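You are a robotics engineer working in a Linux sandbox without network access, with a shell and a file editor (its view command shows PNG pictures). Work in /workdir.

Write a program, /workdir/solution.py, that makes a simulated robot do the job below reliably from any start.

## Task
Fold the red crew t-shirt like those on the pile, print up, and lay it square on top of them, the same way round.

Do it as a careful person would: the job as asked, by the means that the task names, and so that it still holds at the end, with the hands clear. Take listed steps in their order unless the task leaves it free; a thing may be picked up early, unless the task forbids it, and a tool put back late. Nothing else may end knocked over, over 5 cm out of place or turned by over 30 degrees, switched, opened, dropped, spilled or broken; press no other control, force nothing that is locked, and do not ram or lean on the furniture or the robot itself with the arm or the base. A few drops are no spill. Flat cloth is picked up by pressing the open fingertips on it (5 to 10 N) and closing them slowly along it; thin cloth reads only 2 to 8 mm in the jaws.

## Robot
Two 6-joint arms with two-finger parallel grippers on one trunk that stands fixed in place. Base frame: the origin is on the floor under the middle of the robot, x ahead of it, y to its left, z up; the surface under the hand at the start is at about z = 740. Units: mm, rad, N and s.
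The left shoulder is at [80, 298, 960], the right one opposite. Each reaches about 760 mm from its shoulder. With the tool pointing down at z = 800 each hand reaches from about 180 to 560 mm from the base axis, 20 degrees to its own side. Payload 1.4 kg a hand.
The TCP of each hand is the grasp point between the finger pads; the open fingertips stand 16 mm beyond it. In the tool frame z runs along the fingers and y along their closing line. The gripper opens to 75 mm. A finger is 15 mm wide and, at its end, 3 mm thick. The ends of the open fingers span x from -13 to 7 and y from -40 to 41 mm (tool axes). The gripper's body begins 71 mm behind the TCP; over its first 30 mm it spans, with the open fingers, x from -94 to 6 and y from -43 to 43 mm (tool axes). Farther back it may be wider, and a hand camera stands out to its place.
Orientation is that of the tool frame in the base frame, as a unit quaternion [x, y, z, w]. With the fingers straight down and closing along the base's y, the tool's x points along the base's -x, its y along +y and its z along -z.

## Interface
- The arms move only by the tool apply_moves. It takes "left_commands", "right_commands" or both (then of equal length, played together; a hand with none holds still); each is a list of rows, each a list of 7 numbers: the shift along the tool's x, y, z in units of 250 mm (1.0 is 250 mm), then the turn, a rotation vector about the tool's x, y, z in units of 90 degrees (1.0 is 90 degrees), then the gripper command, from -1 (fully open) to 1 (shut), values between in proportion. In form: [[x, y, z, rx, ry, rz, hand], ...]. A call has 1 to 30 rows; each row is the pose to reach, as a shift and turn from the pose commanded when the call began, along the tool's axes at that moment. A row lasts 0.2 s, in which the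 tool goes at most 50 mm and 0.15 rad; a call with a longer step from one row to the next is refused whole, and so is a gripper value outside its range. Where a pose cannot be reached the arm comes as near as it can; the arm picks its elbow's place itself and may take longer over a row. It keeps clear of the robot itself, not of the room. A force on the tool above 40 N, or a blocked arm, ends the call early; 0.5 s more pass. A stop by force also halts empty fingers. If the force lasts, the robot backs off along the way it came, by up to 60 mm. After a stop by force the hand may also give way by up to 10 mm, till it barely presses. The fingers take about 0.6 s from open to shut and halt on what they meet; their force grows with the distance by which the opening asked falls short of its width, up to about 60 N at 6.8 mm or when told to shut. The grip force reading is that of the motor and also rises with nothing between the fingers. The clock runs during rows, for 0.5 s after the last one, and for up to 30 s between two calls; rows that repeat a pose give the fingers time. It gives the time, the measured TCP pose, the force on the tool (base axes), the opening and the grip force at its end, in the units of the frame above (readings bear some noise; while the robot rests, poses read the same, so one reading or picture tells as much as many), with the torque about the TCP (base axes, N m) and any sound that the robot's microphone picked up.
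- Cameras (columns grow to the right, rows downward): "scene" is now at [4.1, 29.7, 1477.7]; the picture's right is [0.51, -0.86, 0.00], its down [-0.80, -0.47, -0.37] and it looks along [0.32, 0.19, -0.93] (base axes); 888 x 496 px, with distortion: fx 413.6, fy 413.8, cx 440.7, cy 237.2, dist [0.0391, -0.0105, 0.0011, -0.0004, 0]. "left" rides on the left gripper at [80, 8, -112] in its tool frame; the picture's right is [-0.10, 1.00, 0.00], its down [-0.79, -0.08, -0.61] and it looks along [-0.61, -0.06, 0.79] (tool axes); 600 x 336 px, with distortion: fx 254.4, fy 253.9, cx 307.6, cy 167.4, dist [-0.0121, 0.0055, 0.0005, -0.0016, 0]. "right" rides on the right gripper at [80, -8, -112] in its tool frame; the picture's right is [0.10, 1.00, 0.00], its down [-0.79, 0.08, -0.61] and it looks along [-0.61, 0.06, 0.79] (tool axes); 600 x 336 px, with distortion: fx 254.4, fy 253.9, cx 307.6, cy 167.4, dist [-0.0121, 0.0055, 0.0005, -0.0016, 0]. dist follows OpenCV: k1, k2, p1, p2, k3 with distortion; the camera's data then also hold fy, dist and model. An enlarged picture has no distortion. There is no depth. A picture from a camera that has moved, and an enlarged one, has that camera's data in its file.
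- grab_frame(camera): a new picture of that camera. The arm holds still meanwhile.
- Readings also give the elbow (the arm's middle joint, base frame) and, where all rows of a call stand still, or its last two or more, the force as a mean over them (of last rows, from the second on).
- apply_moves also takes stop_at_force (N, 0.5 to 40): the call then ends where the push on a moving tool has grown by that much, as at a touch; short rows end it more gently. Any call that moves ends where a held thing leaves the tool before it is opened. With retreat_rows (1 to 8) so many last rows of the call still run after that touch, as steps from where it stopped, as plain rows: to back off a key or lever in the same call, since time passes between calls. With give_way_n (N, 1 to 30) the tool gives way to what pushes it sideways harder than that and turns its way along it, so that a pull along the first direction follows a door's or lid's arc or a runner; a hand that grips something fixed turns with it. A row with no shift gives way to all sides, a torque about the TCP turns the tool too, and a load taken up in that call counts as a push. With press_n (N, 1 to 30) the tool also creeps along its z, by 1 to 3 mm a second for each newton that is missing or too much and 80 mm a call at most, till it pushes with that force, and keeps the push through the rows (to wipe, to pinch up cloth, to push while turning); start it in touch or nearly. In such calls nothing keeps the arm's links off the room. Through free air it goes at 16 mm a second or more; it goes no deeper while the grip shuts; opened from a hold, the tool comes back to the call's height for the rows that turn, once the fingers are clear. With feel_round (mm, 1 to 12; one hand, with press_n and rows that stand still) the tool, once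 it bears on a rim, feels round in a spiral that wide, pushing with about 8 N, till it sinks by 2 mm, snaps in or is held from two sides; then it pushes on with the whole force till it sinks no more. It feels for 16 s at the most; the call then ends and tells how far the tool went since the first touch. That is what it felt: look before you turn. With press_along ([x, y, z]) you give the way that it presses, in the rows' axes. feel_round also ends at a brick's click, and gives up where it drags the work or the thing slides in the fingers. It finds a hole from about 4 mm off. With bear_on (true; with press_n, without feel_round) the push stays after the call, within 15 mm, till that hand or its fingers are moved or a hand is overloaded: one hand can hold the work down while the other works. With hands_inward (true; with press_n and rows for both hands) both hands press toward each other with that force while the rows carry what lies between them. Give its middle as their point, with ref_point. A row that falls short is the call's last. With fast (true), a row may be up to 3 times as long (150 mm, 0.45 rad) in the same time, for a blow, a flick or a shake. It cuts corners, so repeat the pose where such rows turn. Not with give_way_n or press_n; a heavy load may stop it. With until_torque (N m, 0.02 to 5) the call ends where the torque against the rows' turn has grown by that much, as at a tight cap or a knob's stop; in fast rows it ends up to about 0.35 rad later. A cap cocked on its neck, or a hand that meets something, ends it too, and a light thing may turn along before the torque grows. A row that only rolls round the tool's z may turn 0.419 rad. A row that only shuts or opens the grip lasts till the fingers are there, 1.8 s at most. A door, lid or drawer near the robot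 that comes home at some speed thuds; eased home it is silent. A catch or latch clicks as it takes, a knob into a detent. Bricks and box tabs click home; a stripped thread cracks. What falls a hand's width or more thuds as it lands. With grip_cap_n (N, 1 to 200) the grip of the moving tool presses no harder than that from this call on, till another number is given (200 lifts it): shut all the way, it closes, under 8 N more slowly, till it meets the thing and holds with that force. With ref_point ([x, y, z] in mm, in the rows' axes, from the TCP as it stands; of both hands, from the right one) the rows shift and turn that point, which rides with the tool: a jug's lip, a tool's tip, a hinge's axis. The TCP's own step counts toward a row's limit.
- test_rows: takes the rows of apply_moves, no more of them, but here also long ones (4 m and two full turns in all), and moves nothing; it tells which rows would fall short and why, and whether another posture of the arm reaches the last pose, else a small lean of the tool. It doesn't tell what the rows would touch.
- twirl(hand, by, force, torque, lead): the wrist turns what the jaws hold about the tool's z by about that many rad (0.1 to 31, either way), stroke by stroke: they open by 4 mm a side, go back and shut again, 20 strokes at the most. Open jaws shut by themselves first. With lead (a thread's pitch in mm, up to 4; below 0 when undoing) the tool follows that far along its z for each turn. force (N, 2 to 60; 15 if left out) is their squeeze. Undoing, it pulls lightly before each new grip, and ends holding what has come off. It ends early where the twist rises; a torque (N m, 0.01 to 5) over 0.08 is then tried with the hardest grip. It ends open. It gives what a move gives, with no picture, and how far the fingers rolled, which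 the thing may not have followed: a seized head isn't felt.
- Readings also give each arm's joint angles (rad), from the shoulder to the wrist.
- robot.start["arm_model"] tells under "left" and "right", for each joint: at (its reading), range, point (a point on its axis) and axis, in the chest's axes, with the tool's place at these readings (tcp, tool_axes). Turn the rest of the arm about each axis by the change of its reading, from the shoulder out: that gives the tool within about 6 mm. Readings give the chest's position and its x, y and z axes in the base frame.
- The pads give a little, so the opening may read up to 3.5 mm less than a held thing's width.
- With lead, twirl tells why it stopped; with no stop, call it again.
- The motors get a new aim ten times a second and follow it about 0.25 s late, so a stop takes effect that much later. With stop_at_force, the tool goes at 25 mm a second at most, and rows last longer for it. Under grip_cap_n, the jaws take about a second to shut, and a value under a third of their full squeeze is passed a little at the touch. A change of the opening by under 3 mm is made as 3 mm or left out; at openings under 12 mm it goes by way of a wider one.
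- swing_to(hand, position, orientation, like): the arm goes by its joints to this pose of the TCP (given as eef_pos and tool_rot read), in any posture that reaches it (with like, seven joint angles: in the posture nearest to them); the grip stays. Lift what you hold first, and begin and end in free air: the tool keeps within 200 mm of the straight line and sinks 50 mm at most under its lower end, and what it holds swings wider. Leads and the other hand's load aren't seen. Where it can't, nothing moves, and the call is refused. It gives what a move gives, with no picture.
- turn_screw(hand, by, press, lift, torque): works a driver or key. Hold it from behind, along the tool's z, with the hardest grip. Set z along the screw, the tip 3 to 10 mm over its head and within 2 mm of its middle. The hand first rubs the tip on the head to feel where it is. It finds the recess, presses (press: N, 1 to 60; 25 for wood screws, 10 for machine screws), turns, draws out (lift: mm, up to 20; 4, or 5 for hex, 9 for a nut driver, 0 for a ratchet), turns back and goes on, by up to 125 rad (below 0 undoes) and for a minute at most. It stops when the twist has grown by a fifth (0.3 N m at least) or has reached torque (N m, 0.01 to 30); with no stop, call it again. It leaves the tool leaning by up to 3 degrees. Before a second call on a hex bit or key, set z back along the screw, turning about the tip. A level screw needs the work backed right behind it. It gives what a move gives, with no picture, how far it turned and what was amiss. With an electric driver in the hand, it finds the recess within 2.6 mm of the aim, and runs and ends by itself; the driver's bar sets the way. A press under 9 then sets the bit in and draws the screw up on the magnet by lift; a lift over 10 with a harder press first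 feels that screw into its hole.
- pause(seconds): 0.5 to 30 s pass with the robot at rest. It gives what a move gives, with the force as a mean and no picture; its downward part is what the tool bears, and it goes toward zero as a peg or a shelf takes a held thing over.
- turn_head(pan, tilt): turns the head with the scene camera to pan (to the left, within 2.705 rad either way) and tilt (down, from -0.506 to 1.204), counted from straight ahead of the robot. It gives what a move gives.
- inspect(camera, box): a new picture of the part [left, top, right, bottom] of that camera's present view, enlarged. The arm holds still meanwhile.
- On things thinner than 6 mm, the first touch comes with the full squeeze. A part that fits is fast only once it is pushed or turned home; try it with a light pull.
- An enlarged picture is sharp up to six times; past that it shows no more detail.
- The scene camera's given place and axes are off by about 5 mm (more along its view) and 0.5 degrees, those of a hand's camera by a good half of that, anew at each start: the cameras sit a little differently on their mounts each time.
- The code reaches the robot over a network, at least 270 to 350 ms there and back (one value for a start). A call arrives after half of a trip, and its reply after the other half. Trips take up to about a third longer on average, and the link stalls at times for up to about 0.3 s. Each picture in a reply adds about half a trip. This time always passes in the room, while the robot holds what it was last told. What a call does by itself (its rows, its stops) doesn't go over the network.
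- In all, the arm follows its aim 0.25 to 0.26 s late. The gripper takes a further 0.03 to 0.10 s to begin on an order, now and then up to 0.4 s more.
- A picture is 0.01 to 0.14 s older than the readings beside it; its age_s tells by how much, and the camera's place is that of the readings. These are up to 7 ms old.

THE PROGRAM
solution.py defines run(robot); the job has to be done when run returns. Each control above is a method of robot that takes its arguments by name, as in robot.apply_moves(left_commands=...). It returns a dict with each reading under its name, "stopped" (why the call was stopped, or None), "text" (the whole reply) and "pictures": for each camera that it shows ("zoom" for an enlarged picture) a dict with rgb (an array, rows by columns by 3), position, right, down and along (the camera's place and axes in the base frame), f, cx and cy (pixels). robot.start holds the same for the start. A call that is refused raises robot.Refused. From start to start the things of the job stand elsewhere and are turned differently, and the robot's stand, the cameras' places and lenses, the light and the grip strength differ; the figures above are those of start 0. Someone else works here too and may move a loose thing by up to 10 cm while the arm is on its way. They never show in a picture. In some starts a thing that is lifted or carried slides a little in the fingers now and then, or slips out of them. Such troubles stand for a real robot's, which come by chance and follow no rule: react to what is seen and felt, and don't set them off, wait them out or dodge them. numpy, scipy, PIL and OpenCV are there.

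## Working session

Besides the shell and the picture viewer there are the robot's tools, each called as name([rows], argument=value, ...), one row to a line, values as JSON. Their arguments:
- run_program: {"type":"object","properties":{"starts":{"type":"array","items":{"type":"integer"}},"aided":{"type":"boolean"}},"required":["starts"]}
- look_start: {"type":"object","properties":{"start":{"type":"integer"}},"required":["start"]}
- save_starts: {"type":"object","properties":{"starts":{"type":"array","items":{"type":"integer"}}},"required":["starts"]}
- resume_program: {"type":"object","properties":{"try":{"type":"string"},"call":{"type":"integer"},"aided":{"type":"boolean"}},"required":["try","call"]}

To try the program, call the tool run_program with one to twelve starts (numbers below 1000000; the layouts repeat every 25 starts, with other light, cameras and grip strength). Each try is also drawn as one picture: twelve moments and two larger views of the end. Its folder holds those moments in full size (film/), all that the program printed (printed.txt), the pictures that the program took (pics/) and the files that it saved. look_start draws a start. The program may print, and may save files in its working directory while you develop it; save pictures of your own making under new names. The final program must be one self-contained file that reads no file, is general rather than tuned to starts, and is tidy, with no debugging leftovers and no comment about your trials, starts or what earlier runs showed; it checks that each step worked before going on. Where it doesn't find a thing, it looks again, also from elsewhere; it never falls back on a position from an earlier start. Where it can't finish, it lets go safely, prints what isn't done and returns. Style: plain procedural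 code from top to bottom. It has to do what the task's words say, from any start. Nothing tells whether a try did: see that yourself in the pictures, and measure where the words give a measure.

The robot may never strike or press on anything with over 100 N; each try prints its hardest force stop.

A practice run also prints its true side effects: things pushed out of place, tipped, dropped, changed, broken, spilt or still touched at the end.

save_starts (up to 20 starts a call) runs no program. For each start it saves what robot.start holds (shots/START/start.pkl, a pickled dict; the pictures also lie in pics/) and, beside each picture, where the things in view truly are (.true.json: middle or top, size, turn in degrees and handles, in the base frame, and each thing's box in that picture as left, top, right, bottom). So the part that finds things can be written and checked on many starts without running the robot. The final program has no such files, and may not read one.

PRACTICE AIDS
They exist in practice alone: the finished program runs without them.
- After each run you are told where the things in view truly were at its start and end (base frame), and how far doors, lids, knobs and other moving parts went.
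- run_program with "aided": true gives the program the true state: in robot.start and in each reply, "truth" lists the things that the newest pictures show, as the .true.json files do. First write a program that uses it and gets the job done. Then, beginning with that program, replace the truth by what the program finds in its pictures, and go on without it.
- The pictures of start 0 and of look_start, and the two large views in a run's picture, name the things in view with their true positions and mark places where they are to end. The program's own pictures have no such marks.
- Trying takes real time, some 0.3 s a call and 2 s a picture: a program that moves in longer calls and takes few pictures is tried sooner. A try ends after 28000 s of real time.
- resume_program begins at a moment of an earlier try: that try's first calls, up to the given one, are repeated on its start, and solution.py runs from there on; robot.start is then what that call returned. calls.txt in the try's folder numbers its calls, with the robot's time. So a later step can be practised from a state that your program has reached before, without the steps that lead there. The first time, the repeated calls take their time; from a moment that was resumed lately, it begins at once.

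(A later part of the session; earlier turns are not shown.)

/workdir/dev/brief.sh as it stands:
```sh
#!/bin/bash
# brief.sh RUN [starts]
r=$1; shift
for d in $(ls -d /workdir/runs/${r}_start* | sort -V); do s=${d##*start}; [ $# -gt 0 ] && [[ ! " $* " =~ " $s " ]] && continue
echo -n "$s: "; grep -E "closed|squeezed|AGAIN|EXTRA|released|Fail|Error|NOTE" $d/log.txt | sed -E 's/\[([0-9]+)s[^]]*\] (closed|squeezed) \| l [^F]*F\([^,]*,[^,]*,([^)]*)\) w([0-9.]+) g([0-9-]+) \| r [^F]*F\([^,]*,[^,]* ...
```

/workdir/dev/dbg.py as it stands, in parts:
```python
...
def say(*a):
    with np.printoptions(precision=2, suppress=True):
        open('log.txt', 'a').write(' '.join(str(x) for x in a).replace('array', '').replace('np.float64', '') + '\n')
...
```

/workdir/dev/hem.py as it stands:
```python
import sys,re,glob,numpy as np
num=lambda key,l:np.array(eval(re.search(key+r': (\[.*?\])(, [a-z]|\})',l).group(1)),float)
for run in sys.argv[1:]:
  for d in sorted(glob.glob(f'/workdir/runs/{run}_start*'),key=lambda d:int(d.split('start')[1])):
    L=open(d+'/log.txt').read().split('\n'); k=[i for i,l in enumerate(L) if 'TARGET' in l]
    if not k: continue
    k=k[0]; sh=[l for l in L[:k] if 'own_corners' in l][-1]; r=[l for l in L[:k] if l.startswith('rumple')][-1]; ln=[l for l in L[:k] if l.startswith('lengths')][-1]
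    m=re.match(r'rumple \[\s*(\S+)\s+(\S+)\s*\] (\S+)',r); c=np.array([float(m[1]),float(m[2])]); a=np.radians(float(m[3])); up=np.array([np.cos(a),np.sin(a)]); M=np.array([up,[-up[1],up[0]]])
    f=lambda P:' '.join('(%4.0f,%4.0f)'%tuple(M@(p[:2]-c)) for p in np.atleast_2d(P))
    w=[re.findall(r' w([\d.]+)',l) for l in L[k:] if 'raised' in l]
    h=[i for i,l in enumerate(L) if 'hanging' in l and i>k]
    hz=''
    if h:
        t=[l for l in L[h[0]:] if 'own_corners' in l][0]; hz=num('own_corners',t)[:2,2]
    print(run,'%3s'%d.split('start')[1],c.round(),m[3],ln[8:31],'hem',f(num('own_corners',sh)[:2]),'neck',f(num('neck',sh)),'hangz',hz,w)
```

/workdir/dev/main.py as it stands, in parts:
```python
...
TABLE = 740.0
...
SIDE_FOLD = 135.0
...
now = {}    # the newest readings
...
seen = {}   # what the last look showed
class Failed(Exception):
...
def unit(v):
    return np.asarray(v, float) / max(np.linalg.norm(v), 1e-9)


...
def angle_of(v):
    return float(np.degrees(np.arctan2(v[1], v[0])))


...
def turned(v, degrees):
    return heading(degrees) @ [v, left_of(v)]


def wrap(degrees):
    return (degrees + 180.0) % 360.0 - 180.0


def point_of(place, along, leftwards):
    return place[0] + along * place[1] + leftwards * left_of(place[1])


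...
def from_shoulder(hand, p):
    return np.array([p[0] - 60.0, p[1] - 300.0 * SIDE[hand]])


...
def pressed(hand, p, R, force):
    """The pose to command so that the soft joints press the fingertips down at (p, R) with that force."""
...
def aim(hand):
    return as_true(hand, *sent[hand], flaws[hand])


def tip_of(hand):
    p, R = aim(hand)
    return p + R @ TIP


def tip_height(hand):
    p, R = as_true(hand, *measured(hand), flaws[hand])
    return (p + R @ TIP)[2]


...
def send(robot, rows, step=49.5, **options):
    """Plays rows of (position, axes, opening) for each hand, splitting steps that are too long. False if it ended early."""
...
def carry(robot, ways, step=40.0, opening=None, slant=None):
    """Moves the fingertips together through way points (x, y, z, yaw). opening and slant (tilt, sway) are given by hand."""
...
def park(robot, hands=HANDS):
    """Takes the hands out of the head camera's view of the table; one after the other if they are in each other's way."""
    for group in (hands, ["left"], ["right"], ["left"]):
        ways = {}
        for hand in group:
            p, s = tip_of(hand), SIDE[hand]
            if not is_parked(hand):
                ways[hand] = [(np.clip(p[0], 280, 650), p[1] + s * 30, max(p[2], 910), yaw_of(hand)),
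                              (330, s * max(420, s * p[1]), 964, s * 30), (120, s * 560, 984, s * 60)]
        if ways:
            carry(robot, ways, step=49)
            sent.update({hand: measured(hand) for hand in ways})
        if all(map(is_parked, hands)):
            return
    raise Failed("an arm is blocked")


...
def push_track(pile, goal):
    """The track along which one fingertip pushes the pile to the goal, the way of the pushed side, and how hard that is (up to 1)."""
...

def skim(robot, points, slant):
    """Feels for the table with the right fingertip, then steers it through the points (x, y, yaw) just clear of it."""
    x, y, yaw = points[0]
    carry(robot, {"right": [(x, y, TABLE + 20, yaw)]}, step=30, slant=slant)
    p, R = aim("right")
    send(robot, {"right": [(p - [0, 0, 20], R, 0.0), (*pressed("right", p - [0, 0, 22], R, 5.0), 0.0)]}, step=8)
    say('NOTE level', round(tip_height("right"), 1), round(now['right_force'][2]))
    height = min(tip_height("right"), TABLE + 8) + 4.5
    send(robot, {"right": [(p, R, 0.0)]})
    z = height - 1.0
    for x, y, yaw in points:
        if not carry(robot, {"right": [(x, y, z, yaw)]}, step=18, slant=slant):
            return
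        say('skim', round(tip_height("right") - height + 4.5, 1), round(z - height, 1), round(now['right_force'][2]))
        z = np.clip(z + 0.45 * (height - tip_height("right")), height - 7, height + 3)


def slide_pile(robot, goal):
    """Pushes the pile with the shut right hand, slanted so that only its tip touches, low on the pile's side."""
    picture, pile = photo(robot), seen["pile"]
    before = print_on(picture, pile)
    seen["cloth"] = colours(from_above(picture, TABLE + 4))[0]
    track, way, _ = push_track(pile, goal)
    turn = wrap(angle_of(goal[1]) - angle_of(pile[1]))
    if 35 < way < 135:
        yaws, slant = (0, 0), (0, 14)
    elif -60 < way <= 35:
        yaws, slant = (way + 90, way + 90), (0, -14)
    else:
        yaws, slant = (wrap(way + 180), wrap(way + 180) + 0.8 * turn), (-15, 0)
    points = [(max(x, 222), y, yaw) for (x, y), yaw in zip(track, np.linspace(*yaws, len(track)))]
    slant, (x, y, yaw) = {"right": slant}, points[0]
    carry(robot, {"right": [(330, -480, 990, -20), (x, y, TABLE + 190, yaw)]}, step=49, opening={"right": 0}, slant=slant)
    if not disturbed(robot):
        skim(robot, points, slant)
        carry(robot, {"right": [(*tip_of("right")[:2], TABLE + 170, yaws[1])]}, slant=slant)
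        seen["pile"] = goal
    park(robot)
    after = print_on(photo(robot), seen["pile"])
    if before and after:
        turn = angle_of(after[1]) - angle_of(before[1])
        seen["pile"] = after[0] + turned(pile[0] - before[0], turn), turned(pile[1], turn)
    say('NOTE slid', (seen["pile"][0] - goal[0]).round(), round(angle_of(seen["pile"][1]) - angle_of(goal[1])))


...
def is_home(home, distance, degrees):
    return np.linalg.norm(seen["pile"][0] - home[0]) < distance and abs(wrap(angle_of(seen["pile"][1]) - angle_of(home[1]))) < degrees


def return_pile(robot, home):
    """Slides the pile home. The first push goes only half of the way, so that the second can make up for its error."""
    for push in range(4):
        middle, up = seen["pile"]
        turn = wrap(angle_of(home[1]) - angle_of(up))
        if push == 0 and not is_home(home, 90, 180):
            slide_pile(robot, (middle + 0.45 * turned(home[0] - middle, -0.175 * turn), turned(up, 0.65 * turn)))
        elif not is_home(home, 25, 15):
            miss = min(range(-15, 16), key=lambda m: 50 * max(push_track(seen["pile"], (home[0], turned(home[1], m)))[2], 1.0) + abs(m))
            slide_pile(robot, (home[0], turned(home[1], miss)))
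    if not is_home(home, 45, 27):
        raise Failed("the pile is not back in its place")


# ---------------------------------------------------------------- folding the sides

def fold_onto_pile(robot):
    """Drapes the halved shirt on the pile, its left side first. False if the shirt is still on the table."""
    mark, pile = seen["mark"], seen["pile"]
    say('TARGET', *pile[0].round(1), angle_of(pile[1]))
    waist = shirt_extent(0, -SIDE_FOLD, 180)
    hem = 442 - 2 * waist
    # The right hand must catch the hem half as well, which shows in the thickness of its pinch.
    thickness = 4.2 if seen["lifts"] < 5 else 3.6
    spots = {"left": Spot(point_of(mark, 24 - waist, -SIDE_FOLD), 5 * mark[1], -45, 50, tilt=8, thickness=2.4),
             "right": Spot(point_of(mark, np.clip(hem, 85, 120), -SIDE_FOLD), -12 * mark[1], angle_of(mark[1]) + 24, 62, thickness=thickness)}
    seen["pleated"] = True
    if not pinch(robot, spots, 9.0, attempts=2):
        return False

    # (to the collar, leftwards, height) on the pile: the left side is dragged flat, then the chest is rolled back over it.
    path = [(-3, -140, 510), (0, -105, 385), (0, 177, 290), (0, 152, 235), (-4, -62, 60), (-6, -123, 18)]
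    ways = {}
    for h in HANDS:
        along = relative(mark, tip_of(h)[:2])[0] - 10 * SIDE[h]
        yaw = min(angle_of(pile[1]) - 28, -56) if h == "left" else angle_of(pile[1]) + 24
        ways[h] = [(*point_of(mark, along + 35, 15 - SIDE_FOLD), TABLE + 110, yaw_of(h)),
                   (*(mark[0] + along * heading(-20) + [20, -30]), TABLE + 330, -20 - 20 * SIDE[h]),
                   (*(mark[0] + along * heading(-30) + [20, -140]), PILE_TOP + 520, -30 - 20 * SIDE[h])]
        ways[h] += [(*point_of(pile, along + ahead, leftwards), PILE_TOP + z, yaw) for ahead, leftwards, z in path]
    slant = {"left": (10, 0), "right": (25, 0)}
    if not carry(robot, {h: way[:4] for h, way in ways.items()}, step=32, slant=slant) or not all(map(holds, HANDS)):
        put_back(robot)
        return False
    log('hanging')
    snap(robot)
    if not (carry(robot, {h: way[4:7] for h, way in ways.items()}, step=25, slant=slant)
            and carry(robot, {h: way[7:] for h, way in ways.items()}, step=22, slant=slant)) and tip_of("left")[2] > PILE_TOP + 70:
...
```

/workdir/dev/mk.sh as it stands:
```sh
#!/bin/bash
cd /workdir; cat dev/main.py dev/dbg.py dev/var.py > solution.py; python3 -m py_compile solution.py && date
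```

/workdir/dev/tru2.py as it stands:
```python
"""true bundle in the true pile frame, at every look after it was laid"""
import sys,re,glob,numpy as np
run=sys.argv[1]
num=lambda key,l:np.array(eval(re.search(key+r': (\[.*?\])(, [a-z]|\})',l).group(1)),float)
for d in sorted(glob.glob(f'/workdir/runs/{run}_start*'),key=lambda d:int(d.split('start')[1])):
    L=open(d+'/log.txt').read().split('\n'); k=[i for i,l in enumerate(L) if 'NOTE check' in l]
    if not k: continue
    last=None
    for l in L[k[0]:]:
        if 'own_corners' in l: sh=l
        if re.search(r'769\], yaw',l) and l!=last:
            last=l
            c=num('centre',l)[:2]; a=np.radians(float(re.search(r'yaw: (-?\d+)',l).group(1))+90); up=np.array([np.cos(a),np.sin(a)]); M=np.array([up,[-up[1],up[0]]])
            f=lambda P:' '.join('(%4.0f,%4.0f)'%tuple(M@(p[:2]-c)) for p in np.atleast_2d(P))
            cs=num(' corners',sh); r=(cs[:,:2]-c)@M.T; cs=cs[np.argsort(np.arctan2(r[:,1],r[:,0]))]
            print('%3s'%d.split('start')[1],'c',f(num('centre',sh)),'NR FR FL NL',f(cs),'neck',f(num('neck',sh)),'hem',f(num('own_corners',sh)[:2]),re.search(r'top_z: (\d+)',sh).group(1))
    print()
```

```bash
cd /workdir && for s in 14 35; do grep -v truth runs/025_start$s/log.txt | grep -B3 -A2 EXTRA | cut -c1-260; echo; done; grep -h "TARGET" runs/025_start35/log.txt; sed -n 66,82p runs/025_start35/calls.txt; sed -n 10,22p runs/025_start14/calls.txt; grep -h EXTRA runs/01[6-8]*/log.txt runs/020*/log.txt | cut -c1-170 | sed 's/[0-9.]\+/N/g' | sort | uniq -c
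```

```text
[14s/61] touched | l (336,367,757) e(5,1,5) F(-3,1,3) w74.8 g0 | r (366,-86,759) e(3,8,12) F(-0,-1,5) w75.0 g0
[18s/174] closed | l (333,358,757) e(8,-6,12) F(1,-0,8) w4.0 g47 | r (363,-80,759) e(4,18,19) F(0,1,6) w4.5 g52
[19s/231] raised | l (338,361,776) e(-0,-7,1) F(-0,-2,-1) w4.0 g47 | r (364,-80,776) e(-7,7,0) F(0,1,-3) w4.5 g52
   EXTRA stopped in row 17 (right hand): the arm was blocked; the commanded pose is now the measured one {}
[25s/427] hanging | l (687,340,1197) e(3,1,-11) F(-6,-0,-5) w3.9 g46 | r (680,-93,1219) e(-4,1,13) F(-9,-3,-6) w4.3 g52
[31s/586] down | l (258,339,768) e(9,-2,-2) F(-1,-1,1) w3.9 g45 | r (265,-77,772) e(17,10,2) F(-4,-3,1) w4.3 g53

[112s/1529] closed | l (252,110,761) e(11,-5,12) F(1,-1,8) w4.2 g51 | r (482,71,763) e(14,17,42) F(4,5,9) w5.4 g50
[114s/1585] raised | l (253,109,773) e(6,-0,-1) F(1,0,-1) w4.0 g51 | r (480,68,771) e(-7,1,-3) F(-5,-4,0) w5.2 g50
[123s/1869] hanging | l (259,-269,1275) e(25,3,-16) F(1,6,-8) w3.8 g49 | r (462,-387,1285) e(-14,10,-5) F(-3,1,-1) w5.1 g48
   EXTRA None {'left hand out of reach, approached as far as the arm can': "row 16 (row 16: the arm can't take that pose from this posture; short by 7.0 mm and 0.0 rad)"}
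[133s/2147] down | l (261,-263,826) e(0,0,0) F(1,3,0) w3.8 g49 | r (478,-370,810) e(0,0,0) F(2,1,1) w5.1 g49
   EXTRA None {'left hand out of reach, approached as far as the arm can': "row 5 (row 5: the arm would meet the robot's body; short by 2.0 mm and 0.192 rad)"}
[148s/2351] released | l (111,563,990) e(0,0,0) F(-0,-4,-3) w29.8 g0 | r (119,-562,999) e(-0,1,1) F(-1,1,-0) w30.1 g0
[168s/2516] patted | l (111,563,991) e(0,0,0) F(0,-1,0) w29.8 g0 | r (116,-559,1000) e(0,0,0) F(-0,3,-2) w55.0 g0

TARGET 471.1 -230.9 -24.703182158875133
66 132.9 s grab_frame
67 134.3 s apply_moves
68 136.2 s apply_moves
69 139.1 s apply_moves
70 141.1 s apply_moves
71 147.8 s apply_moves
72 150.8 s apply_moves
73 157.8 s apply_moves
74 163.0 s apply_moves
75 167.7 s apply_moves
76 168.0 s inspect
77 168.7 s inspect
78 173.2 s apply_moves
79 173.5 s inspect
80 175.8 s apply_moves
81 177.8 s apply_moves
82 179.1 s apply_moves
10 18.9 s apply_moves
11 23.9 s apply_moves
12 25.2 s apply_moves
13 25.6 s grab_frame
14 31.4 s apply_moves
15 32.7 s apply_moves
16 34.5 s apply_moves
17 38.2 s apply_moves
18 38.5 s inspect
19 43.8 s apply_moves
20 45.1 s apply_moves
21 45.5 s inspect
22 46.1 s grab_frame
     28    EXTRA None {'hardest press of base, trunk or arm so far': 'N N'}
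      8    EXTRA None {'left hand out of reach, approached as far as the arm can': "row N (row N: the arm would meet the robot's body; short by N mm and N rad)"}
      1    EXTRA None {'left hand out of reach, approached as far as the arm can': 'row N (row N: the arm would meet the other arm; short by N mm and N rad)', 'right hand 
      1    EXTRA None {'left hand out of reach, approached as far as the arm can': 'row N (row N: the arm would meet the other arm; short by N mm and N rad)', 'right hand ou
      7    EXTRA None {'left hand out of reach, approached as far as the arm can': 'row N (row N: the arm would meet the other arm; short by N mm and N rad)'}
     24    EXTRA None {'right hand out of reach, approached as far as the arm can': 'row N (row N: the arm would meet the other arm; short by N mm and N rad)'}
      2    EXTRA None {'the left forearm leant on something, up to N N': ''}
      1    EXTRA None {'the right upper arm leant on something, up to N N': ''}
      1    EXTRA stopped in row N (left hand): the arm was blocked (arm near the other arm); the commanded pose is now the measured one {}
      1    EXTRA stopped in row N (left hand): the arm was blocked (forearm on the other arm); the commanded pose is now the measured one {'the left forearm leant on something, u
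      1    EXTRA stopped in row N (right hand): the arm was blocked; the commanded pose is now the measured one {'the right forearm leant on something, up to N N': '', 'hardest 
      1    EXTRA stopped in row N (right hand): the force on the tool passed its limit at N N (the readings are from after the stop); the commanded pose is now the measured one
      1    EXTRA stopped in row N (right hand): the force on the tool passed its limit at N N (the readings are from after the stop); the commanded pose is now the measured one 
```

```bash
cd /workdir && cp dev/main.py dev/main25.py && python3 - <<'E'
s=open('dev/main.py').read()
def rep(a,b):
    global s
    assert s.count(a)==1,(a,s.count(a)); s=s.replace(a,b)
a=s.index('def skim('); b=s.index('def slide_pile(')
s=s[:a]+'''def skim(robot, points, slant):
    """Feels for the table with the right fingertip, then steers it through the points (x, y, yaw) just clear of it."""
    x, y, yaw = points[0]
    carry(robot, {"right": [(x, y, TABLE + 20, yaw)]}, step=30, slant=slant)
    p, R = aim("right")
    send(robot, {"right": [(p - [0, 0, 20], R, 0.0), (*pressed("right", p - [0, 0, 22], R, 5.0), 0.0)]}, step=8)
    say('NOTE level', round(tip_height("right"), 1), round(now['right_force'][2]), round(np.linalg.norm(from_shoulder("right", (x, y)))))
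    level = min(tip_height("right"), TABLE + 8)
    send(robot, {"right": [(p, R, 0.0)]})
    # An outstretched arm sags, and it rises as it draws in.
    height = level + np.interp(np.linalg.norm(from_shoulder("right", (x, y))), (450, 570), (4.5, 0.5))
    z = height - 1.5
    for i, (x, y, yaw) in enumerate(points):
        arrived = carry(robot, {"right": [(x, y, z, yaw)]}, step=18, slant=slant)
        say('skim', round(tip_height("right") - level, 1), round(z - level, 1), round(now['right_force'][2]))
        climbed = i > 1 and tip_height("right") > level + 13
        if climbed or not arrived:
            say('NOTE climbed', climbed)
            back = tip_of("right")[:2] - 25 * unit(np.subtract(points[1], points[0])[:2])
            carry(robot, {"right": [(*back, level + 22, yaw)]}, slant=slant)
            return
        z = np.clip(z + 0.45 * (height - tip_height("right")), level - 3.5, height + 2.5)


'''+s[b:]
a=s.index('def return_pile('); b=s.index('# ---------------------------------------------------------------- folding the sides')
s=s[:a]+'''def return_pile(robot, home):
    """Slides the pile home. The first push goes only half of the way, so that the second can make up for its error."""
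    for push in range(5):
        middle, up = seen["pile"]
        turn = wrap(angle_of(home[1]) - angle_of(up))
        if push == 0 and not is_home(home, 90, 180):
            slide_pile(robot, (middle + 0.45 * turned(home[0] - middle, -0.175 * turn), turned(up, 0.65 * turn)))
        elif not is_home(home, 30, 16):
            # A mere nudge is aimed short, lest the pile go past its place and against the robot.
            goal = (middle + home[0]) / 2 if push > 1 and is_home(home, 50, 180) else home[0]
            miss = min(range(-15, 16), key=lambda m: 50 * max(push_track(seen["pile"], (goal, turned(home[1], m)))[2], 1.0) + abs(m))
            slide_pile(robot, (goal, turned(home[1], miss)))
    if not is_home(home, 45, 27):
        raise Failed("the pile is not back in its place")


'''+s[b:]
rep("np.clip(p[0], 280, 650)","np.clip(p[0], 305, 650)")
rep("point_of(mark, 24 - waist, -SIDE_FOLD)","point_of(mark, 24 - waist, -SIDE_FOLD - 5)")
rep('''    path = [(-3, -140, 510), (0, -105, 385), (0, 177, 290), (0, 152, 235), (-4, -62, 60), (-6, -123, 18)]
''','''    paths = {"left": [(1, -136, 510), (4, -101, 385), (4, 190, 299), (4, 165, 244), (0, -56, 60), (-2, -119, 18)],
             "right": [(1, -140, 510), (4, -105, 385), (4, 176, 290), (4, 151, 235), (0, -63, 60), (-2, -124, 18)]}
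''')
rep("for ahead, leftwards, z in path]","for ahead, leftwards, z in paths[h]]")
open('dev/main.py','w').write(s)
E
bash dev/mk.sh; PI=0.06 python3 dev/t8.py 11 2>&1 | grep -v skim | tail -8 | cut -c1-200; python3 dev/hem.py 025; grep -h lengths runs/025*/log.txt | awk 'NR%1==0' | grep -v "\[[23]" | uniq -w 14 | head -30
```

```text
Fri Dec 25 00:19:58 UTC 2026
pinch left [280.  53.] -45 -45 8
pinch right [535.  36.] 19 19 22
NOTE check [-29. -17.] 5 [ 177. -202.  157. -160.]
disturbed 0.0
NOTE level 717.7 0 527
NOTE slid [-14. -52.] 9
cpu 5.394022703170776
start 11 time 183.50000000000006
025  14 [444. 218.] -12 [156.0, 171.0, 182.0] u hem (  75, 247) ( 163,-208) neck ( 168,   3) hangz [ 879. 1218.] [['3.8', '5.5']]
025  18 [440. 222.] -8 [182.0, 174.0, 162.0] u hem ( 153, 184) (  64,-232) neck ( 172,  -2) hangz [ 996. 1142.] [['3.0', '4.9']]
025  26 [443. 220.] -8 [177.0, 176.0, 170.0] u hem ( 117, 203) (  46,-256) neck ( 171,   0) hangz [ 959. 1165.] [['3.9', '5.2']]
025  28 [443. 211.] -10 [187.0, 185.0, 181.0] u hem (  96, 209) (  64,-187) neck ( 171,  -6) hangz [ 928. 1167.] [['4.2', '6.3']]
025  29 [442. 216.] -9 [189.0, 187.0, 182.0] u hem (  93, 213) (  46,-217) neck ( 173,  -4) hangz [ 965. 1177.] [['3.4', '6.2']]
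025  30 [444. 220.] -9 [177.0, 178.0, 172.0] u hem ( 124, 218) (  68,-224) neck ( 173,  -5) hangz [ 954. 1161.] [['4.1', '5.5']]
025  31 [444. 217.] -10 [178.0, 178.0, 173.0] u hem ( 124, 222) (  92,-238) neck ( 174,  -6) hangz [ 931. 1184.] [['3.6', '4.6']]
025  32 [442. 223.] -9 [179.0, 176.0, 170.0] u hem ( 132, 218) (  74,-239) neck ( 172,  -3) hangz [ 953. 1179.] [['4.0', '5.6']]
025  33 [445. 219.] -9 [181.0, 183.0, 180.0] u hem (  98, 215) (  65,-213) neck ( 173,  -6) hangz [ 926. 1188.] [['3.6', '4.9']]
025  35 [440. 220.] -9 [185.0, 187.0, 185.0] u hem (  83, 231) (  61,-220) neck ( 174,  -6) hangz [ 947. 1195.] [['4.0', '5.2']]
025  36 [447. 220.] -9 [180.0, 180.0, 177.0] u hem (  90, 235) (  63,-212) neck ( 172,  -3) hangz [ 951. 1188.] [['3.3', '5.1']]
025  38 [443. 223.] -8 [176.0, 173.0, 166.0] u hem ( 129, 220) (  79,-225) neck ( 176,  -6) hangz [ 951. 1163.] [['3.1', '4.8']]
lengths [157.0, 171.0, 181.0] unevenness 0.45
lengths [156.0, 171.0, 182.0] unevenness 0.45
lengths [182.0, 174.0, 163.0] unevenness 0.01
lengths [177.0, 176.0, 170.0] unevenness 0.1
lengths [187.0, 184.0, 182.0] unevenness 0.2
lengths [189.0, 187.0, 182.0] unevenness 0.25
lengths [178.0, 178.0, 171.0] unevenness 0.0
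lengths [177.0, 178.0, 172.0] unevenness 0.0
lengths [178.0, 177.0, 172.0] unevenness 0.04
lengths [179.0, 176.0, 169.0] unevenness 0.2
lengths [182.0, 183.0, 179.0] unevenness 0.25
lengths [181.0, 183.0, 180.0] unevenness 0.25
lengths [186.0, 187.0, 185.0] unevenness 0.0
lengths [185.0, 187.0, 185.0] unevenness 0.0
lengths [179.0, 180.0, 179.0] unevenness 0.14
lengths [180.0, 180.0, 177.0] unevenness 0.18
lengths [176.0, 173.0, 166.0] unevenness 0.0
```

run_program(starts=[18,26,43,51,67,53,44,39,100,52,41,65], aided=true)

```text
start 18: the program ran to its end; ended at 241 s after 111 calls; force stops 0; side effects: none; picture: runs/026_start18/film.png
truly, at the start (base frame, mm): red crew t-shirt middle [436.0, 8.0, 757.0], its own corners (two of the hem, then the upper outer ends) [[201.0, 133.0, 742.0], [317.0, -226.0, 742.0], [556.0, -170.0, 766.0], [456.0, 190.0, 753.0]], the middle of its top edge [612.0, 26.0, 742.0], 45% lying open; folded crew t-shirt middle [506.0, -504.0, 769.0], turned -85.0 degrees; folded crew t-shirt middle [509.0, -495.0, 749.0], turned -87.0 degrees
truly, at the end (base frame, mm): red crew t-shirt middle [485.0, -496.0, 791.0], its own corners (two of the hem, then the upper outer ends) [[633.0, -394.0, 781.0], [592.0, -490.0, 785.0], [491.0, -433.0, 789.0], [560.0, -534.0, 780.0]], the middle of its top edge [665.0, -452.0, 781.0], 28% lying open; folded crew t-shirt middle [509.0, -494.0, 769.0], turned -79.0 degrees
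truly, parts that move: top steel drawer unit drawer slides from 0 (shut) to 445 (open) mm: 0 at the start, 0 to 0 on the way, 0 at the end; second steel drawer unit drawer slides from 0 (shut) to 445 (open) mm: 0 at the start, 0 to 0 on the way, 0 at the end

start 26: the program ran to its end; ended at 225 s after 110 calls; force stops 0; side effects: none; picture: runs/026_start26/film.png
truly, at the start (base frame, mm): red crew t-shirt middle [481.0, 16.0, 757.0], its own corners (two of the hem, then the upper outer ends) [[251.0, 149.0, 742.0], [354.0, -213.0, 742.0], [595.0, -166.0, 766.0], [508.0, 197.0, 753.0]], the middle of its top edge [658.0, 28.0, 742.0], 45% lying open; folded crew t-shirt middle [527.0, -475.0, 769.0], turned -89.0 degrees; folded crew t-shirt middle [532.0, -471.0, 749.0], turned -92.0 degrees
truly, at the end (base frame, mm): red crew t-shirt middle [520.0, -469.0, 791.0], its own corners (two of the hem, then the upper outer ends) [[685.0, -410.0, 781.0], [650.0, -522.0, 787.0], [535.0, -430.0, 788.0], [579.0, -524.0, 781.0]], the middle of its top edge [696.0, -448.0, 784.0], 28% lying open

start 43: the program ran to its end; ended at 229 s after 111 calls; force stops 0; side effects: none; picture: runs/026_start43/film.png
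truly, at the start (base frame, mm): red crew t-shirt middle [436.0, 8.0, 757.0], its own corners (two of the hem, then the upper outer ends) [[201.0, 133.0, 742.0], [317.0, -226.0, 742.0], [556.0, -170.0, 766.0], [456.0, 190.0, 753.0]], the middle of its top edge [612.0, 26.0, 742.0], 45% lying open
truly, at the end (base frame, mm): red crew t-shirt middle [488.0, -503.0, 790.0], its own corners (two of the hem, then the upper outer ends) [[628.0, -416.0, 781.0], [600.0, -531.0, 793.0], [507.0, -454.0, 785.0], [566.0, -547.0, 780.0]], the middle of its top edge [674.0, -466.0, 781.0], 29% lying open
truly, parts that move: top steel drawer unit drawer slides from 0 (shut) to 445 (open) mm: 0 at the start, 0 to 0 on the way, 0 at the end; second steel drawer unit drawer slides from 0 (shut) to 445 (open) mm: 0 at the start, 0 to 0 on the way, 0 at the end

start 51: the program ran to its end; ended at 244 s after 123 calls; force stops 1, the hardest at 40 N; side effects: none; picture: runs/026_start51/film.png
truly, at the start (base frame, mm): red crew t-shirt middle [481.0, 16.0, 757.0], its own corners (two of the hem, then the upper outer ends) [[251.0, 149.0, 742.0], [354.0, -213.0, 742.0], [595.0, -166.0, 766.0], [508.0, 197.0, 753.0]], the middle of its top edge [658.0, 28.0, 742.0], 45% lying open; folded crew t-shirt middle [527.0, -475.0, 769.0], turned -89.0 degrees; folded crew t-shirt middle [532.0, -471.0, 749.0], turned -92.0 degrees
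truly, at the end (base frame, mm): red crew t-shirt middle [503.0, -467.0, 790.0], its own corners (two of the hem, then the upper outer ends) [[645.0, -392.0, 781.0], [617.0, -489.0, 780.0], [533.0, -414.0, 786.0], [583.0, -515.0, 780.0]], the middle of its top edge [688.0, -442.0, 781.0], 29% lying open

start 67: the program ran to its end; ended at 225 s after 110 calls; force stops 0; side effects: none; picture: runs/026_start67/film.png
truly, at the start (base frame, mm): red crew t-shirt middle [437.0, 10.0, 757.0], its own corners (two of the hem, then the upper outer ends) [[220.0, 164.0, 742.0], [289.0, -207.0, 742.0], [534.0, -182.0, 766.0], [479.0, 188.0, 753.0]], the middle of its top edge [614.0, 6.0, 742.0], 45% lying open
truly, at the end (base frame, mm): red crew t-shirt middle [514.0, -473.0, 790.0], its own corners (two of the hem, then the upper outer ends) [[663.0, -393.0, 781.0], [617.0, -507.0, 781.0], [544.0, -422.0, 787.0], [595.0, -512.0, 780.0]], the middle of its top edge [703.0, -469.0, 781.0], 29% lying open
truly, parts that move: top steel drawer unit drawer slides from 0 (shut) to 445 (open) mm: 0 at the start, 0 to 0 on the way, 0 at the end

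start 53: the program ran to its end; ended at 275 s after 127 calls; force stops 0; side effects: none; picture: runs/026_start53/film.png
truly, at the start (base frame, mm): red crew t-shirt middle [444.0, 7.0, 757.0], its own corners (two of the hem, then the upper outer ends) [[208.0, 130.0, 742.0], [327.0, -228.0, 742.0], [566.0, -170.0, 766.0], [463.0, 189.0, 753.0]], the middle of its top edge [620.0, 27.0, 742.0], 45% lying open; folded crew t-shirt middle [393.0, -484.0, 769.0], turned -72.0 degrees; folded crew t-shirt middle [393.0, -482.0, 749.0], turned -74.0 degrees
truly, at the end (base frame, mm): red crew t-shirt middle [377.0, -489.0, 790.0], its own corners (two of the hem, then the upper outer ends) [[521.0, -399.0, 781.0], [497.0, -529.0, 784.0], [419.0, -439.0, 785.0], [453.0, -536.0, 780.0]], the middle of its top edge [561.0, -451.0, 781.0], 29% lying open; folded crew t-shirt middle [404.0, -480.0, 769.0], turned -83.0 degrees; folded crew t-shirt middle [405.0, -475.0, 749.0], turned -85.0 degrees
truly, parts that move: top steel drawer unit drawer slides from 0 (shut) to 445 (open) mm: 0 at the start, 0 to 0 on the way, 0 at the end

start 44: the program ran to its end; ended at 259 s after 131 calls; force stops 0; side effects: none; picture: runs/026_start44/film.png
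truly, at the start (base frame, mm): red crew t-shirt middle [443.0, 2.0, 757.0], its own corners (two of the hem, then the upper outer ends) [[200.0, 110.0, 742.0], [341.0, -239.0, 742.0], [576.0, -167.0, 766.0], [450.0, 185.0, 753.0]], the middle of its top edge [618.0, 33.0, 742.0], 45% lying open; folded crew t-shirt middle [381.0, -511.0, 769.0], turned -75.0 degrees; folded crew t-shirt middle [381.0, -504.0, 749.0], turned -78.0 degrees
truly, at the end (base frame, mm): red crew t-shirt middle [383.0, -518.0, 790.0], its own corners (two of the hem, then the upper outer ends) [[518.0, -446.0, 781.0], [497.0, -569.0, 793.0], [426.0, -492.0, 785.0], [449.0, -555.0, 780.0]], the middle of its top edge [562.0, -481.0, 781.0], 29% lying open; folded crew t-shirt middle [403.0, -506.0, 769.0], turned -81.0 degrees; folded crew t-shirt middle [403.0, -501.0, 749.0], turned -83.0 degrees
truly, parts that move: top steel drawer unit drawer slides from 0 (shut) to 445 (open) mm: 0 at the start, 0 to 0 on the way, 0 at the end; second steel drawer unit drawer slides from 0 (shut) to 445 (open) mm: 0 at the start, 0 to 0 on the way, 0 at the end

start 39: the program ran to its end; ended at 254 s after 114 calls; force stops 0; side effects: none; picture: runs/026_start39/film.png
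truly, at the start (base frame, mm): red crew t-shirt middle [471.0, 136.0, 757.0], its own corners (two of the hem, then the upper outer ends) [[247.0, 280.0, 742.0], [333.0, -87.0, 742.0], [576.0, -51.0, 766.0], [505.0, 316.0, 753.0]], the middle of its top edge [648.0, 140.0, 742.0], 45% lying open; folded crew t-shirt middle [422.0, -346.0, 769.0], turned -80.0 degrees; folded crew t-shirt middle [424.0, -334.0, 749.0], turned -82.0 degrees
truly, at the end (base frame, mm): red crew t-shirt middle [412.0, -362.0, 791.0], its own corners (two of the hem, then the upper outer ends) [[527.0, -314.0, 781.0], [545.0, -416.0, 780.0], [449.0, -316.0, 789.0], [502.0, -392.0, 783.0]], the middle of its top edge [588.0, -339.0, 781.0], 29% lying open; folded crew t-shirt middle [428.0, -352.0, 769.0], turned -83.0 degrees; folded crew t-shirt middle [428.0, -348.0, 749.0], turned -83.0 degrees

start 100: the program ran to its end; ended at 238 s after 110 calls; force stops 0; side effects: none; picture: runs/026_start100/film.png
truly, at the start (base frame, mm): red crew t-shirt middle [478.0, 155.0, 757.0], its own corners (two of the hem, then the upper outer ends) [[236.0, 265.0, 742.0], [375.0, -86.0, 742.0], [610.0, -15.0, 766.0], [487.0, 338.0, 753.0]], the middle of its top edge [653.0, 185.0, 742.0], 45% lying open; folded crew t-shirt middle [536.0, -340.0, 769.0], turned -80.0 degrees; folded crew t-shirt middle [538.0, -327.0, 749.0], turned -83.0 degrees
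truly, at the end (base frame, mm): red crew t-shirt middle [521.0, -348.0, 791.0], its own corners (two of the hem, then the upper outer ends) [[647.0, -281.0, 784.0], [628.0, -344.0, 780.0], [531.0, -294.0, 792.0], [601.0, -379.0, 780.0]], the middle of its top edge [707.0, -310.0, 781.0], 29% lying open
truly, parts that move: top steel drawer unit drawer slides from 0 (shut) to 445 (open) mm: 0 at the start, 0 to 0 on the way, 0 at the end; second steel drawer unit drawer slides from 0 (shut) to 445 (open) mm: 0 at the start, 0 to 0 on the way, 0 at the end

start 52: the program ran to its end; ended at 232 s after 110 calls; force stops 0; side effects: none; picture: runs/026_start52/film.png
truly, at the start (base frame, mm): red crew t-shirt middle [415.0, 130.0, 757.0], its own corners (two of the hem, then the upper outer ends) [[194.0, 278.0, 742.0], [274.0, -91.0, 742.0], [517.0, -59.0, 766.0], [453.0, 309.0, 753.0]], the middle of its top edge [592.0, 131.0, 742.0], 45% lying open; folded crew t-shirt middle [433.0, -337.0, 769.0], turned -75.0 degrees; folded crew t-shirt middle [433.0, -330.0, 749.0], turned -78.0 degrees
truly, at the end (base frame, mm): red crew t-shirt middle [433.0, -346.0, 791.0], its own corners (two of the hem, then the upper outer ends) [[572.0, -249.0, 781.0], [495.0, -352.0, 789.0], [461.0, -282.0, 788.0], [522.0, -384.0, 780.0]], the middle of its top edge [614.0, -307.0, 781.0], 28% lying open
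truly, parts that move: top steel drawer unit drawer slides from 0 (shut) to 445 (open) mm: 0 at the start, 0 to 0 on the way, 0 at the end

start 41: the program ran to its end; ended at 237 s after 110 calls; force stops 0; side effects: none; picture: runs/026_start41/film.png
truly, at the start (base frame, mm): red crew t-shirt middle [448.0, 99.0, 757.0], its own corners (two of the hem, then the upper outer ends) [[206.0, 208.0, 742.0], [346.0, -142.0, 742.0], [581.0, -70.0, 766.0], [456.0, 282.0, 753.0]], the middle of its top edge [623.0, 130.0, 742.0], 45% lying open; folded crew t-shirt middle [462.0, -394.0, 769.0], turned -82.0 degrees; folded crew t-shirt middle [465.0, -381.0, 749.0], turned -84.0 degrees
truly, at the end (base frame, mm): red crew t-shirt middle [456.0, -399.0, 790.0], its own corners (two of the hem, then the upper outer ends) [[586.0, -341.0, 781.0], [584.0, -434.0, 787.0], [478.0, -338.0, 789.0], [543.0, -446.0, 780.0]], the middle of its top edge [640.0, -372.0, 781.0], 28% lying open; folded crew t-shirt middle [474.0, -394.0, 769.0], turned -82.0 degrees; folded crew t-shirt middle [474.0, -390.0, 749.0], turned -82.0 degrees
truly, parts that move: top steel drawer unit drawer slides from 0 (shut) to 445 (open) mm: 0 at the start, 0 to 0 on the way, 0 at the end

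start 65: the program ran to its end; ended at 224 s after 111 calls; force stops 1, the hardest at 40 N; side effects: none; picture: runs/026_start65/film.png
truly, at the start (base frame, mm): red crew t-shirt middle [429.0, 125.0, 757.0], its own corners (two of the hem, then the upper outer ends) [[177.0, 210.0, 742.0], [350.0, -125.0, 742.0], [577.0, -32.0, 766.0], [419.0, 307.0, 753.0]], the middle of its top edge [600.0, 172.0, 742.0], 45% lying open; folded crew t-shirt middle [426.0, -402.0, 769.0], turned -81.0 degrees; folded crew t-shirt middle [428.0, -388.0, 749.0], turned -83.0 degrees
truly, at the end (base frame, mm): red crew t-shirt middle [438.0, -394.0, 791.0], its own corners (two of the hem, then the upper outer ends) [[600.0, -305.0, 785.0], [571.0, -421.0, 781.0], [464.0, -345.0, 793.0], [500.0, -440.0, 781.0]], the middle of its top edge [613.0, -375.0, 781.0], 27% lying open; folded crew t-shirt middle [453.0, -392.0, 769.0], turned -85.0 degrees; folded crew t-shirt middle [452.0, -390.0, 749.0], turned -86.0 degrees
truly, parts that move: top steel drawer unit drawer slides from 0 (shut) to 445 (open) mm: 0 at the start, 0 to 0 on the way, 0 at the end
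```

```bash
cd /workdir; bash dev/brief.sh 026 | sed -E 's/NOTE flaw [a-z]+ \[[^]]*\] \[[^]]*\] //g; s/NOTE //g'; python3 dev/fin.py 026; python3 dev/tru2.py 026
```

```text
18: spread True @18 3.8(6N,g60) 6.8(9N,g46) | halve 1 0 @56 3.8(7N,g51) 3.4(8N,g60) | level 744.6 6 596 slid [ 16. -26.] -4 2 2 @124 3.4(9N,g56) 4.6(10N,g60) | check [4. 9.] 2 [ 189. -198.  161. -148.] level 743.8 7 535 slid [-3. -6.] 0 level 740.9 4 433 slid [-0. -9.] 6 
26: spread True @16 4.2(6N,g41) 6.9(8N,g50) | halve 0 1 @50 3.2(9N,g54) 2.9(9N,g56) | level 745.7 8 576 slid [ 12. -16.] 2 2 3 @113 3.2(9N,g58) 5.3(11N,g50) | check [ 0. 10.] 5 [ 188. -198.  156. -149.] level 743.1 5 558 slid [ 0. -1.] -1 level 741.1 5 480 slid [ 4. -4.] 2 
39: spread True @18 3.5(8N,g52) 4.1(8N,g52) | halve 7 1 @57 2.4(9N,g52) 3.2(7N,g52) | level 744.4 8 364 slid [-12.  18.] -2 4 1 @124 4.3(10N,g47) 4.1(10N,g52) @133 4.3(-1N,g46) 6.8(12N,g44) | check [ 8. -7.] -1 [ 185. -199.  148. -153.] level 738.8 6 501 slid [ 4. -6.] -5 level 740.8 6 436 slid [  4. -16.] -4 
41: spread True @17 3.0(7N,g54) 7.8(8N,g42) | halve 2 1 @56 3.2(9N,g54) 3.5(10N,g55) | level 740.3 5 422 slid [-4. 16.] 0 3 2 @121 3.2(11N,g52) 5.1(8N,g54) | check [2. 6.] 1 [ 188. -201.  153. -146.] level 741.4 5 524 slid [  3. -11.] -5 level 741.1 5 442 slid [ 10. -14.] -1 
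43: spread True @16 3.5(8N,g60) 7.0(7N,g49) | halve 1 2 @50 3.1(8N,g56) 2.7(8N,g60) | level 743.2 6 590 slid [ 15. -18.] 0 4 3 @114 3.1(8N,g59) 5.1(8N,g60) | check [-3. 10.] 2 [ 184. -197.  157. -146.] level 743.3 4 531 slid [ 1. -6.] 1 level 740.6 6 445 slid [ 4. -8.] 2 
44: spread True @16 3.5(8N,g59) 6.1(7N,g49) | halve 1 1 @50 2.8(8N,g42) 2.5(10N,g59) | level 743.7 7 488 slid [-18.   6.] -3 2 2 @113 4.1(11N,g59) 3.2(10N,g59) @122 4.0(-1N,g59) 6.6(12N,g49) | check [-11.   8.] 2 [ 185. -202.  152. -149.] level 743.1 5 548 slid [11. -3.] -3 level 743.1 8 442 slid [33. -1.] -8 level 741.6 6 569 slid [ 4. -5.] -4 
51: spread True @16 3.5(7N,g58) 7.7(6N,g45) | halve 1 1 @49 3.1(8N,g58) 3.1(6N,g58) | level 746.7 9 580 slid [ 14. -17.] 0 7 3 @111 3.8(10N,g58) 4.9(8N,g57) | check [ 1. 10.] 1 [ 179. -195.  154. -145.] level 743.3 7 549 slid [-0.  3.] 1 level 741.8 6 473    EXTRA stopped in row 2 (right hand): the force on the tool passed its limit at 40 N (the readings are from after the stop); the commanded pose is n climbed False slid [  1. 105.] -12 level 741.9 6 472 slid [-0. -4.] 5 
52: spread True @18 4.4(7N,g43) 5.8(9N,g47) | halve 2 4 @53 3.2(9N,g59) 3.0(8N,g59) | level 741.0 6 372 slid [-8.  4.] 1 1 1 @117 3.5(9N,g59) 4.8(9N,g52) | check [ 0. -2.] 1 [ 186. -200.  146. -149.] level 742.1 6 477 slid [  3. -15.] -1 level 741.7 6 419 slid [ 16. -12.] -5 
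53: spread True @20 4.0(7N,g16) 7.0(6N,g25) | halve 1 0 @58 3.8(9N,g11) 6.0(7N,g6) | level 744.2 7 479 slid [-19.   1.] -4 2 1 @127 3.8(10N,g50) 7.0(9N,g22) | check [-8.  6.] 2 [ 182. -204.  150. -150.] level 742.7 7 540 slid [ 8. -8.] -4 level 741.0 6 442 slid [23. -2.] -10 level 744.1 6 579 slid [-4. -6.] -1 
65: spread True @17 3.0(7N,g58) 6.2(7N,g45) | halve 1 4 @50 3.0(10N,g57) 3.5(8N,g51) | level 742.3 7 406 slid [-9.  6.] -2 4 4 @111 3.7(9N,g44) 4.8(6N,g57) | check [ 1. -0.] 3 [ 185. -201.  155. -145.]    EXTRA stopped in row 5 (right hand): the force on the tool passed its limit at 40 N (the readings are from after the stop); the commanded pose is n level 743.1 1 518 slid [  5. -11.] -3 level 741.2 7 446 slid [23. -4.] -5 
67: spread True @16 3.0(6N,g60) 7.2(9N,g48) | halve 1 1 @50 2.7(9N,g59) 3.0(8N,g54) | level 743.8 6 593 slid [ 15. -19.] -1 3 1 @114 3.8(7N,g59) 5.3(10N,g54) | check [2. 6.] 1 [ 185. -196.  163. -148.] level 741.5 5 561 slid [1. 0.] -1 level 740.9 4 486 slid [ 3. -4.] 1 
100: spread True @18 3.6(7N,g60) 3.6(5N,g59) | halve 2 2 @52 2.9(8N,g50) 3.1(8N,g60) | level 740.0 6 469 slid [-1.  6.] 2 2 1 @120 3.4(8N,g60) 5.3(9N,g48) | check [10.  3.] 2 [ 196. -202.  156. -156.] level 744.6 7 542 slid [ 3. -9.] -3 level 745.3 8 486 slid [  5. -17.] 1 
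 18 c ( -24,   7) NR FR FL NL (-172,-125) ( 136,-122) ( 147, 154) (-174, 126) neck ( 160,  12) hem ( 142,  76) (  82, -11) 813
 18 c ( -23,   4) NR FR FL NL (-164,-137) ( 139,-122) ( 144, 154) (-177, 119) neck ( 161,  12) hem ( 141,  75) (  83, -12) 813
 18 c ( -24,   3) NR FR FL NL (-164,-138) ( 140,-123) ( 144, 153) (-178, 118) neck ( 161,  11) hem ( 141,  75) (  82, -12) 813

 26 c ( -13,  -0) NR FR FL NL (-153,-130) ( 141,-136) ( 143, 152) (-169, 127) neck ( 165,  10) hem ( 156,  48) ( 113, -62) 830
 26 c ( -13,  -2) NR FR FL NL (-153,-135) ( 141,-137) ( 151, 144) (-171, 122) neck ( 164,   9) hem ( 155,  47) ( 113, -62) 830

 39 c ( -16,  -5) NR FR FL NL (-160,-142) ( 150,-123) ( 151, 137) (-177, 116) neck ( 159,  -4) hem ( 104,  29) ( 109, -75) 818
 39 c ( -16,  -6) NR FR FL NL (-161,-144) ( 151,-124) ( 152, 135) (-178, 114) neck ( 161,  -5) hem ( 103,  28) ( 109, -76) 818
 39 c ( -17,  -8) NR FR FL NL (-162,-144) ( 150,-126) ( 151, 134) (-177, 113) neck ( 160,  -7) hem ( 103,  26) ( 108, -78) 818

 41 c ( -18,   0) NR FR FL NL (-173,-119) ( 149,-122) ( 156, 147) (-177, 122) neck ( 168,   1) hem ( 119,  39) ( 104, -53) 818
 41 c ( -18,  -2) NR FR FL NL (-173,-123) ( 140,-133) ( 154, 146) (-179, 118) neck ( 168,  -0) hem ( 119,  38) ( 104, -54) 818
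 41 c ( -19,  -2) NR FR FL NL (-174,-122) ( 139,-134) ( 155, 145) (-179, 119) neck ( 167,  -1) hem ( 118,  37) ( 103, -55) 818

 43 c ( -24,   2) NR FR FL NL (-166,-136) ( 136,-131) ( 144, 155) (-176, 135) neck ( 164,  15) hem ( 125,  69) (  83, -42) 828
 43 c ( -23,   0) NR FR FL NL (-167,-138) ( 138,-133) ( 145, 154) (-185, 124) neck ( 165,  13) hem ( 126,  69) (  84, -43) 827

 44 c ( -20,  -5) NR FR FL NL (-157,-135) ( 138,-135) ( 140, 147) (-185, 135) neck ( 160,  -0) hem ( 124,  42) (  82, -77) 830
 44 c ( -21,  -8) NR FR FL NL (-156,-139) ( 139,-141) ( 139, 146) (-186, 131) neck ( 160,  -2) hem ( 124,  40) (  82, -78) 831
 44 c ( -22,  -9) NR FR FL NL (-156,-140) ( 139,-140) ( 138, 147) (-188, 129) neck ( 159,  -1) hem ( 122,  41) (  82, -78) 831
 44 c ( -22,  -9) NR FR FL NL (-155,-141) ( 140,-140) ( 138, 147) (-187, 129) neck ( 161,  -0) hem ( 123,  41) (  83, -77) 831

 51 c ( -25,   5) NR FR FL NL (-175,-125) ( 179, -68) ( 145, 152) (-185, 133) neck ( 161,  12) hem ( 124,  66) (  86, -28) 824
 51 c ( -25,   3) NR FR FL NL (-176,-127) ( 180, -70) ( 145, 150) (-186, 129) neck ( 161,  11) hem ( 123,  64) (  86, -30) 824

 52 c ( -19,  -3) NR FR FL NL (-158,-146) ( 131,-142) ( 144, 145) (-177, 113) neck ( 166,   1) hem ( 136,  65) (  41, -22) 815
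 52 c ( -19,  -6) NR FR FL NL (-157,-151) ( 134,-144) ( 143, 144) (-179, 108) neck ( 166,  -0) hem ( 136,  64) (  40, -24) 816

 53 c ( -29,  -4) NR FR FL NL (-167,-144) ( 137,-124) ( 145, 141) (-190, 122) neck ( 161,  10) hem ( 126,  68) (  87, -60) 821
 53 c ( -29,  -6) NR FR FL NL (-168,-148) ( 136,-124) ( 144, 140) (-191, 120) neck ( 160,   9) hem ( 125,  66) (  86, -61) 821
 53 c ( -29,  -7) NR FR FL NL (-168,-150) ( 128,-133) ( 143, 140) (-192, 118) neck ( 159,   9) hem ( 124,  67) (  86, -60) 821
 53 c ( -28,  -6) NR FR FL NL (-168,-148) ( 137,-124) ( 145, 139) (-190, 121) neck ( 159,  10) hem ( 126,  66) (  86, -60) 821

 65 c ( -14,   2) NR FR FL NL (-147,-139) ( 148,-116) ( 153, 148) (-164, 127) neck ( 162,   7) hem ( 155,  76) ( 117, -36) 816
 65 c ( -14,  -0) NR FR FL NL (-147,-143) ( 148,-120) ( 153, 146) (-165, 122) neck ( 162,   4) hem ( 154,  75) ( 116, -38) 816
 65 c ( -15,  -1) NR FR FL NL (-150,-141) ( 146,-121) ( 152, 145) (-165, 123) neck ( 161,   3) hem ( 154,  74) ( 115, -39) 816

 67 c ( -25,   7) NR FR FL NL (-170,-133) ( 134,-128) ( 145, 159) (-181, 137) neck ( 163,   6) hem ( 126,  82) (  77, -31) 818
 67 c ( -24,   4) NR FR FL NL (-168,-139) ( 138,-128) ( 143, 159) (-183, 130) neck ( 164,   4) hem ( 125,  82) (  78, -33) 818

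100 c ( -20,   3) NR FR FL NL (-174,-123) ( 182, -81) ( 152, 148) (-173, 134) neck ( 169,  -0) hem ( 116,  40) (  86, -16) 824
100 c ( -21,   1) NR FR FL NL (-174,-125) ( 182, -81) ( 150, 149) (-174, 133) neck ( 169,  -0) hem ( 116,  40) (  85, -16) 822
```

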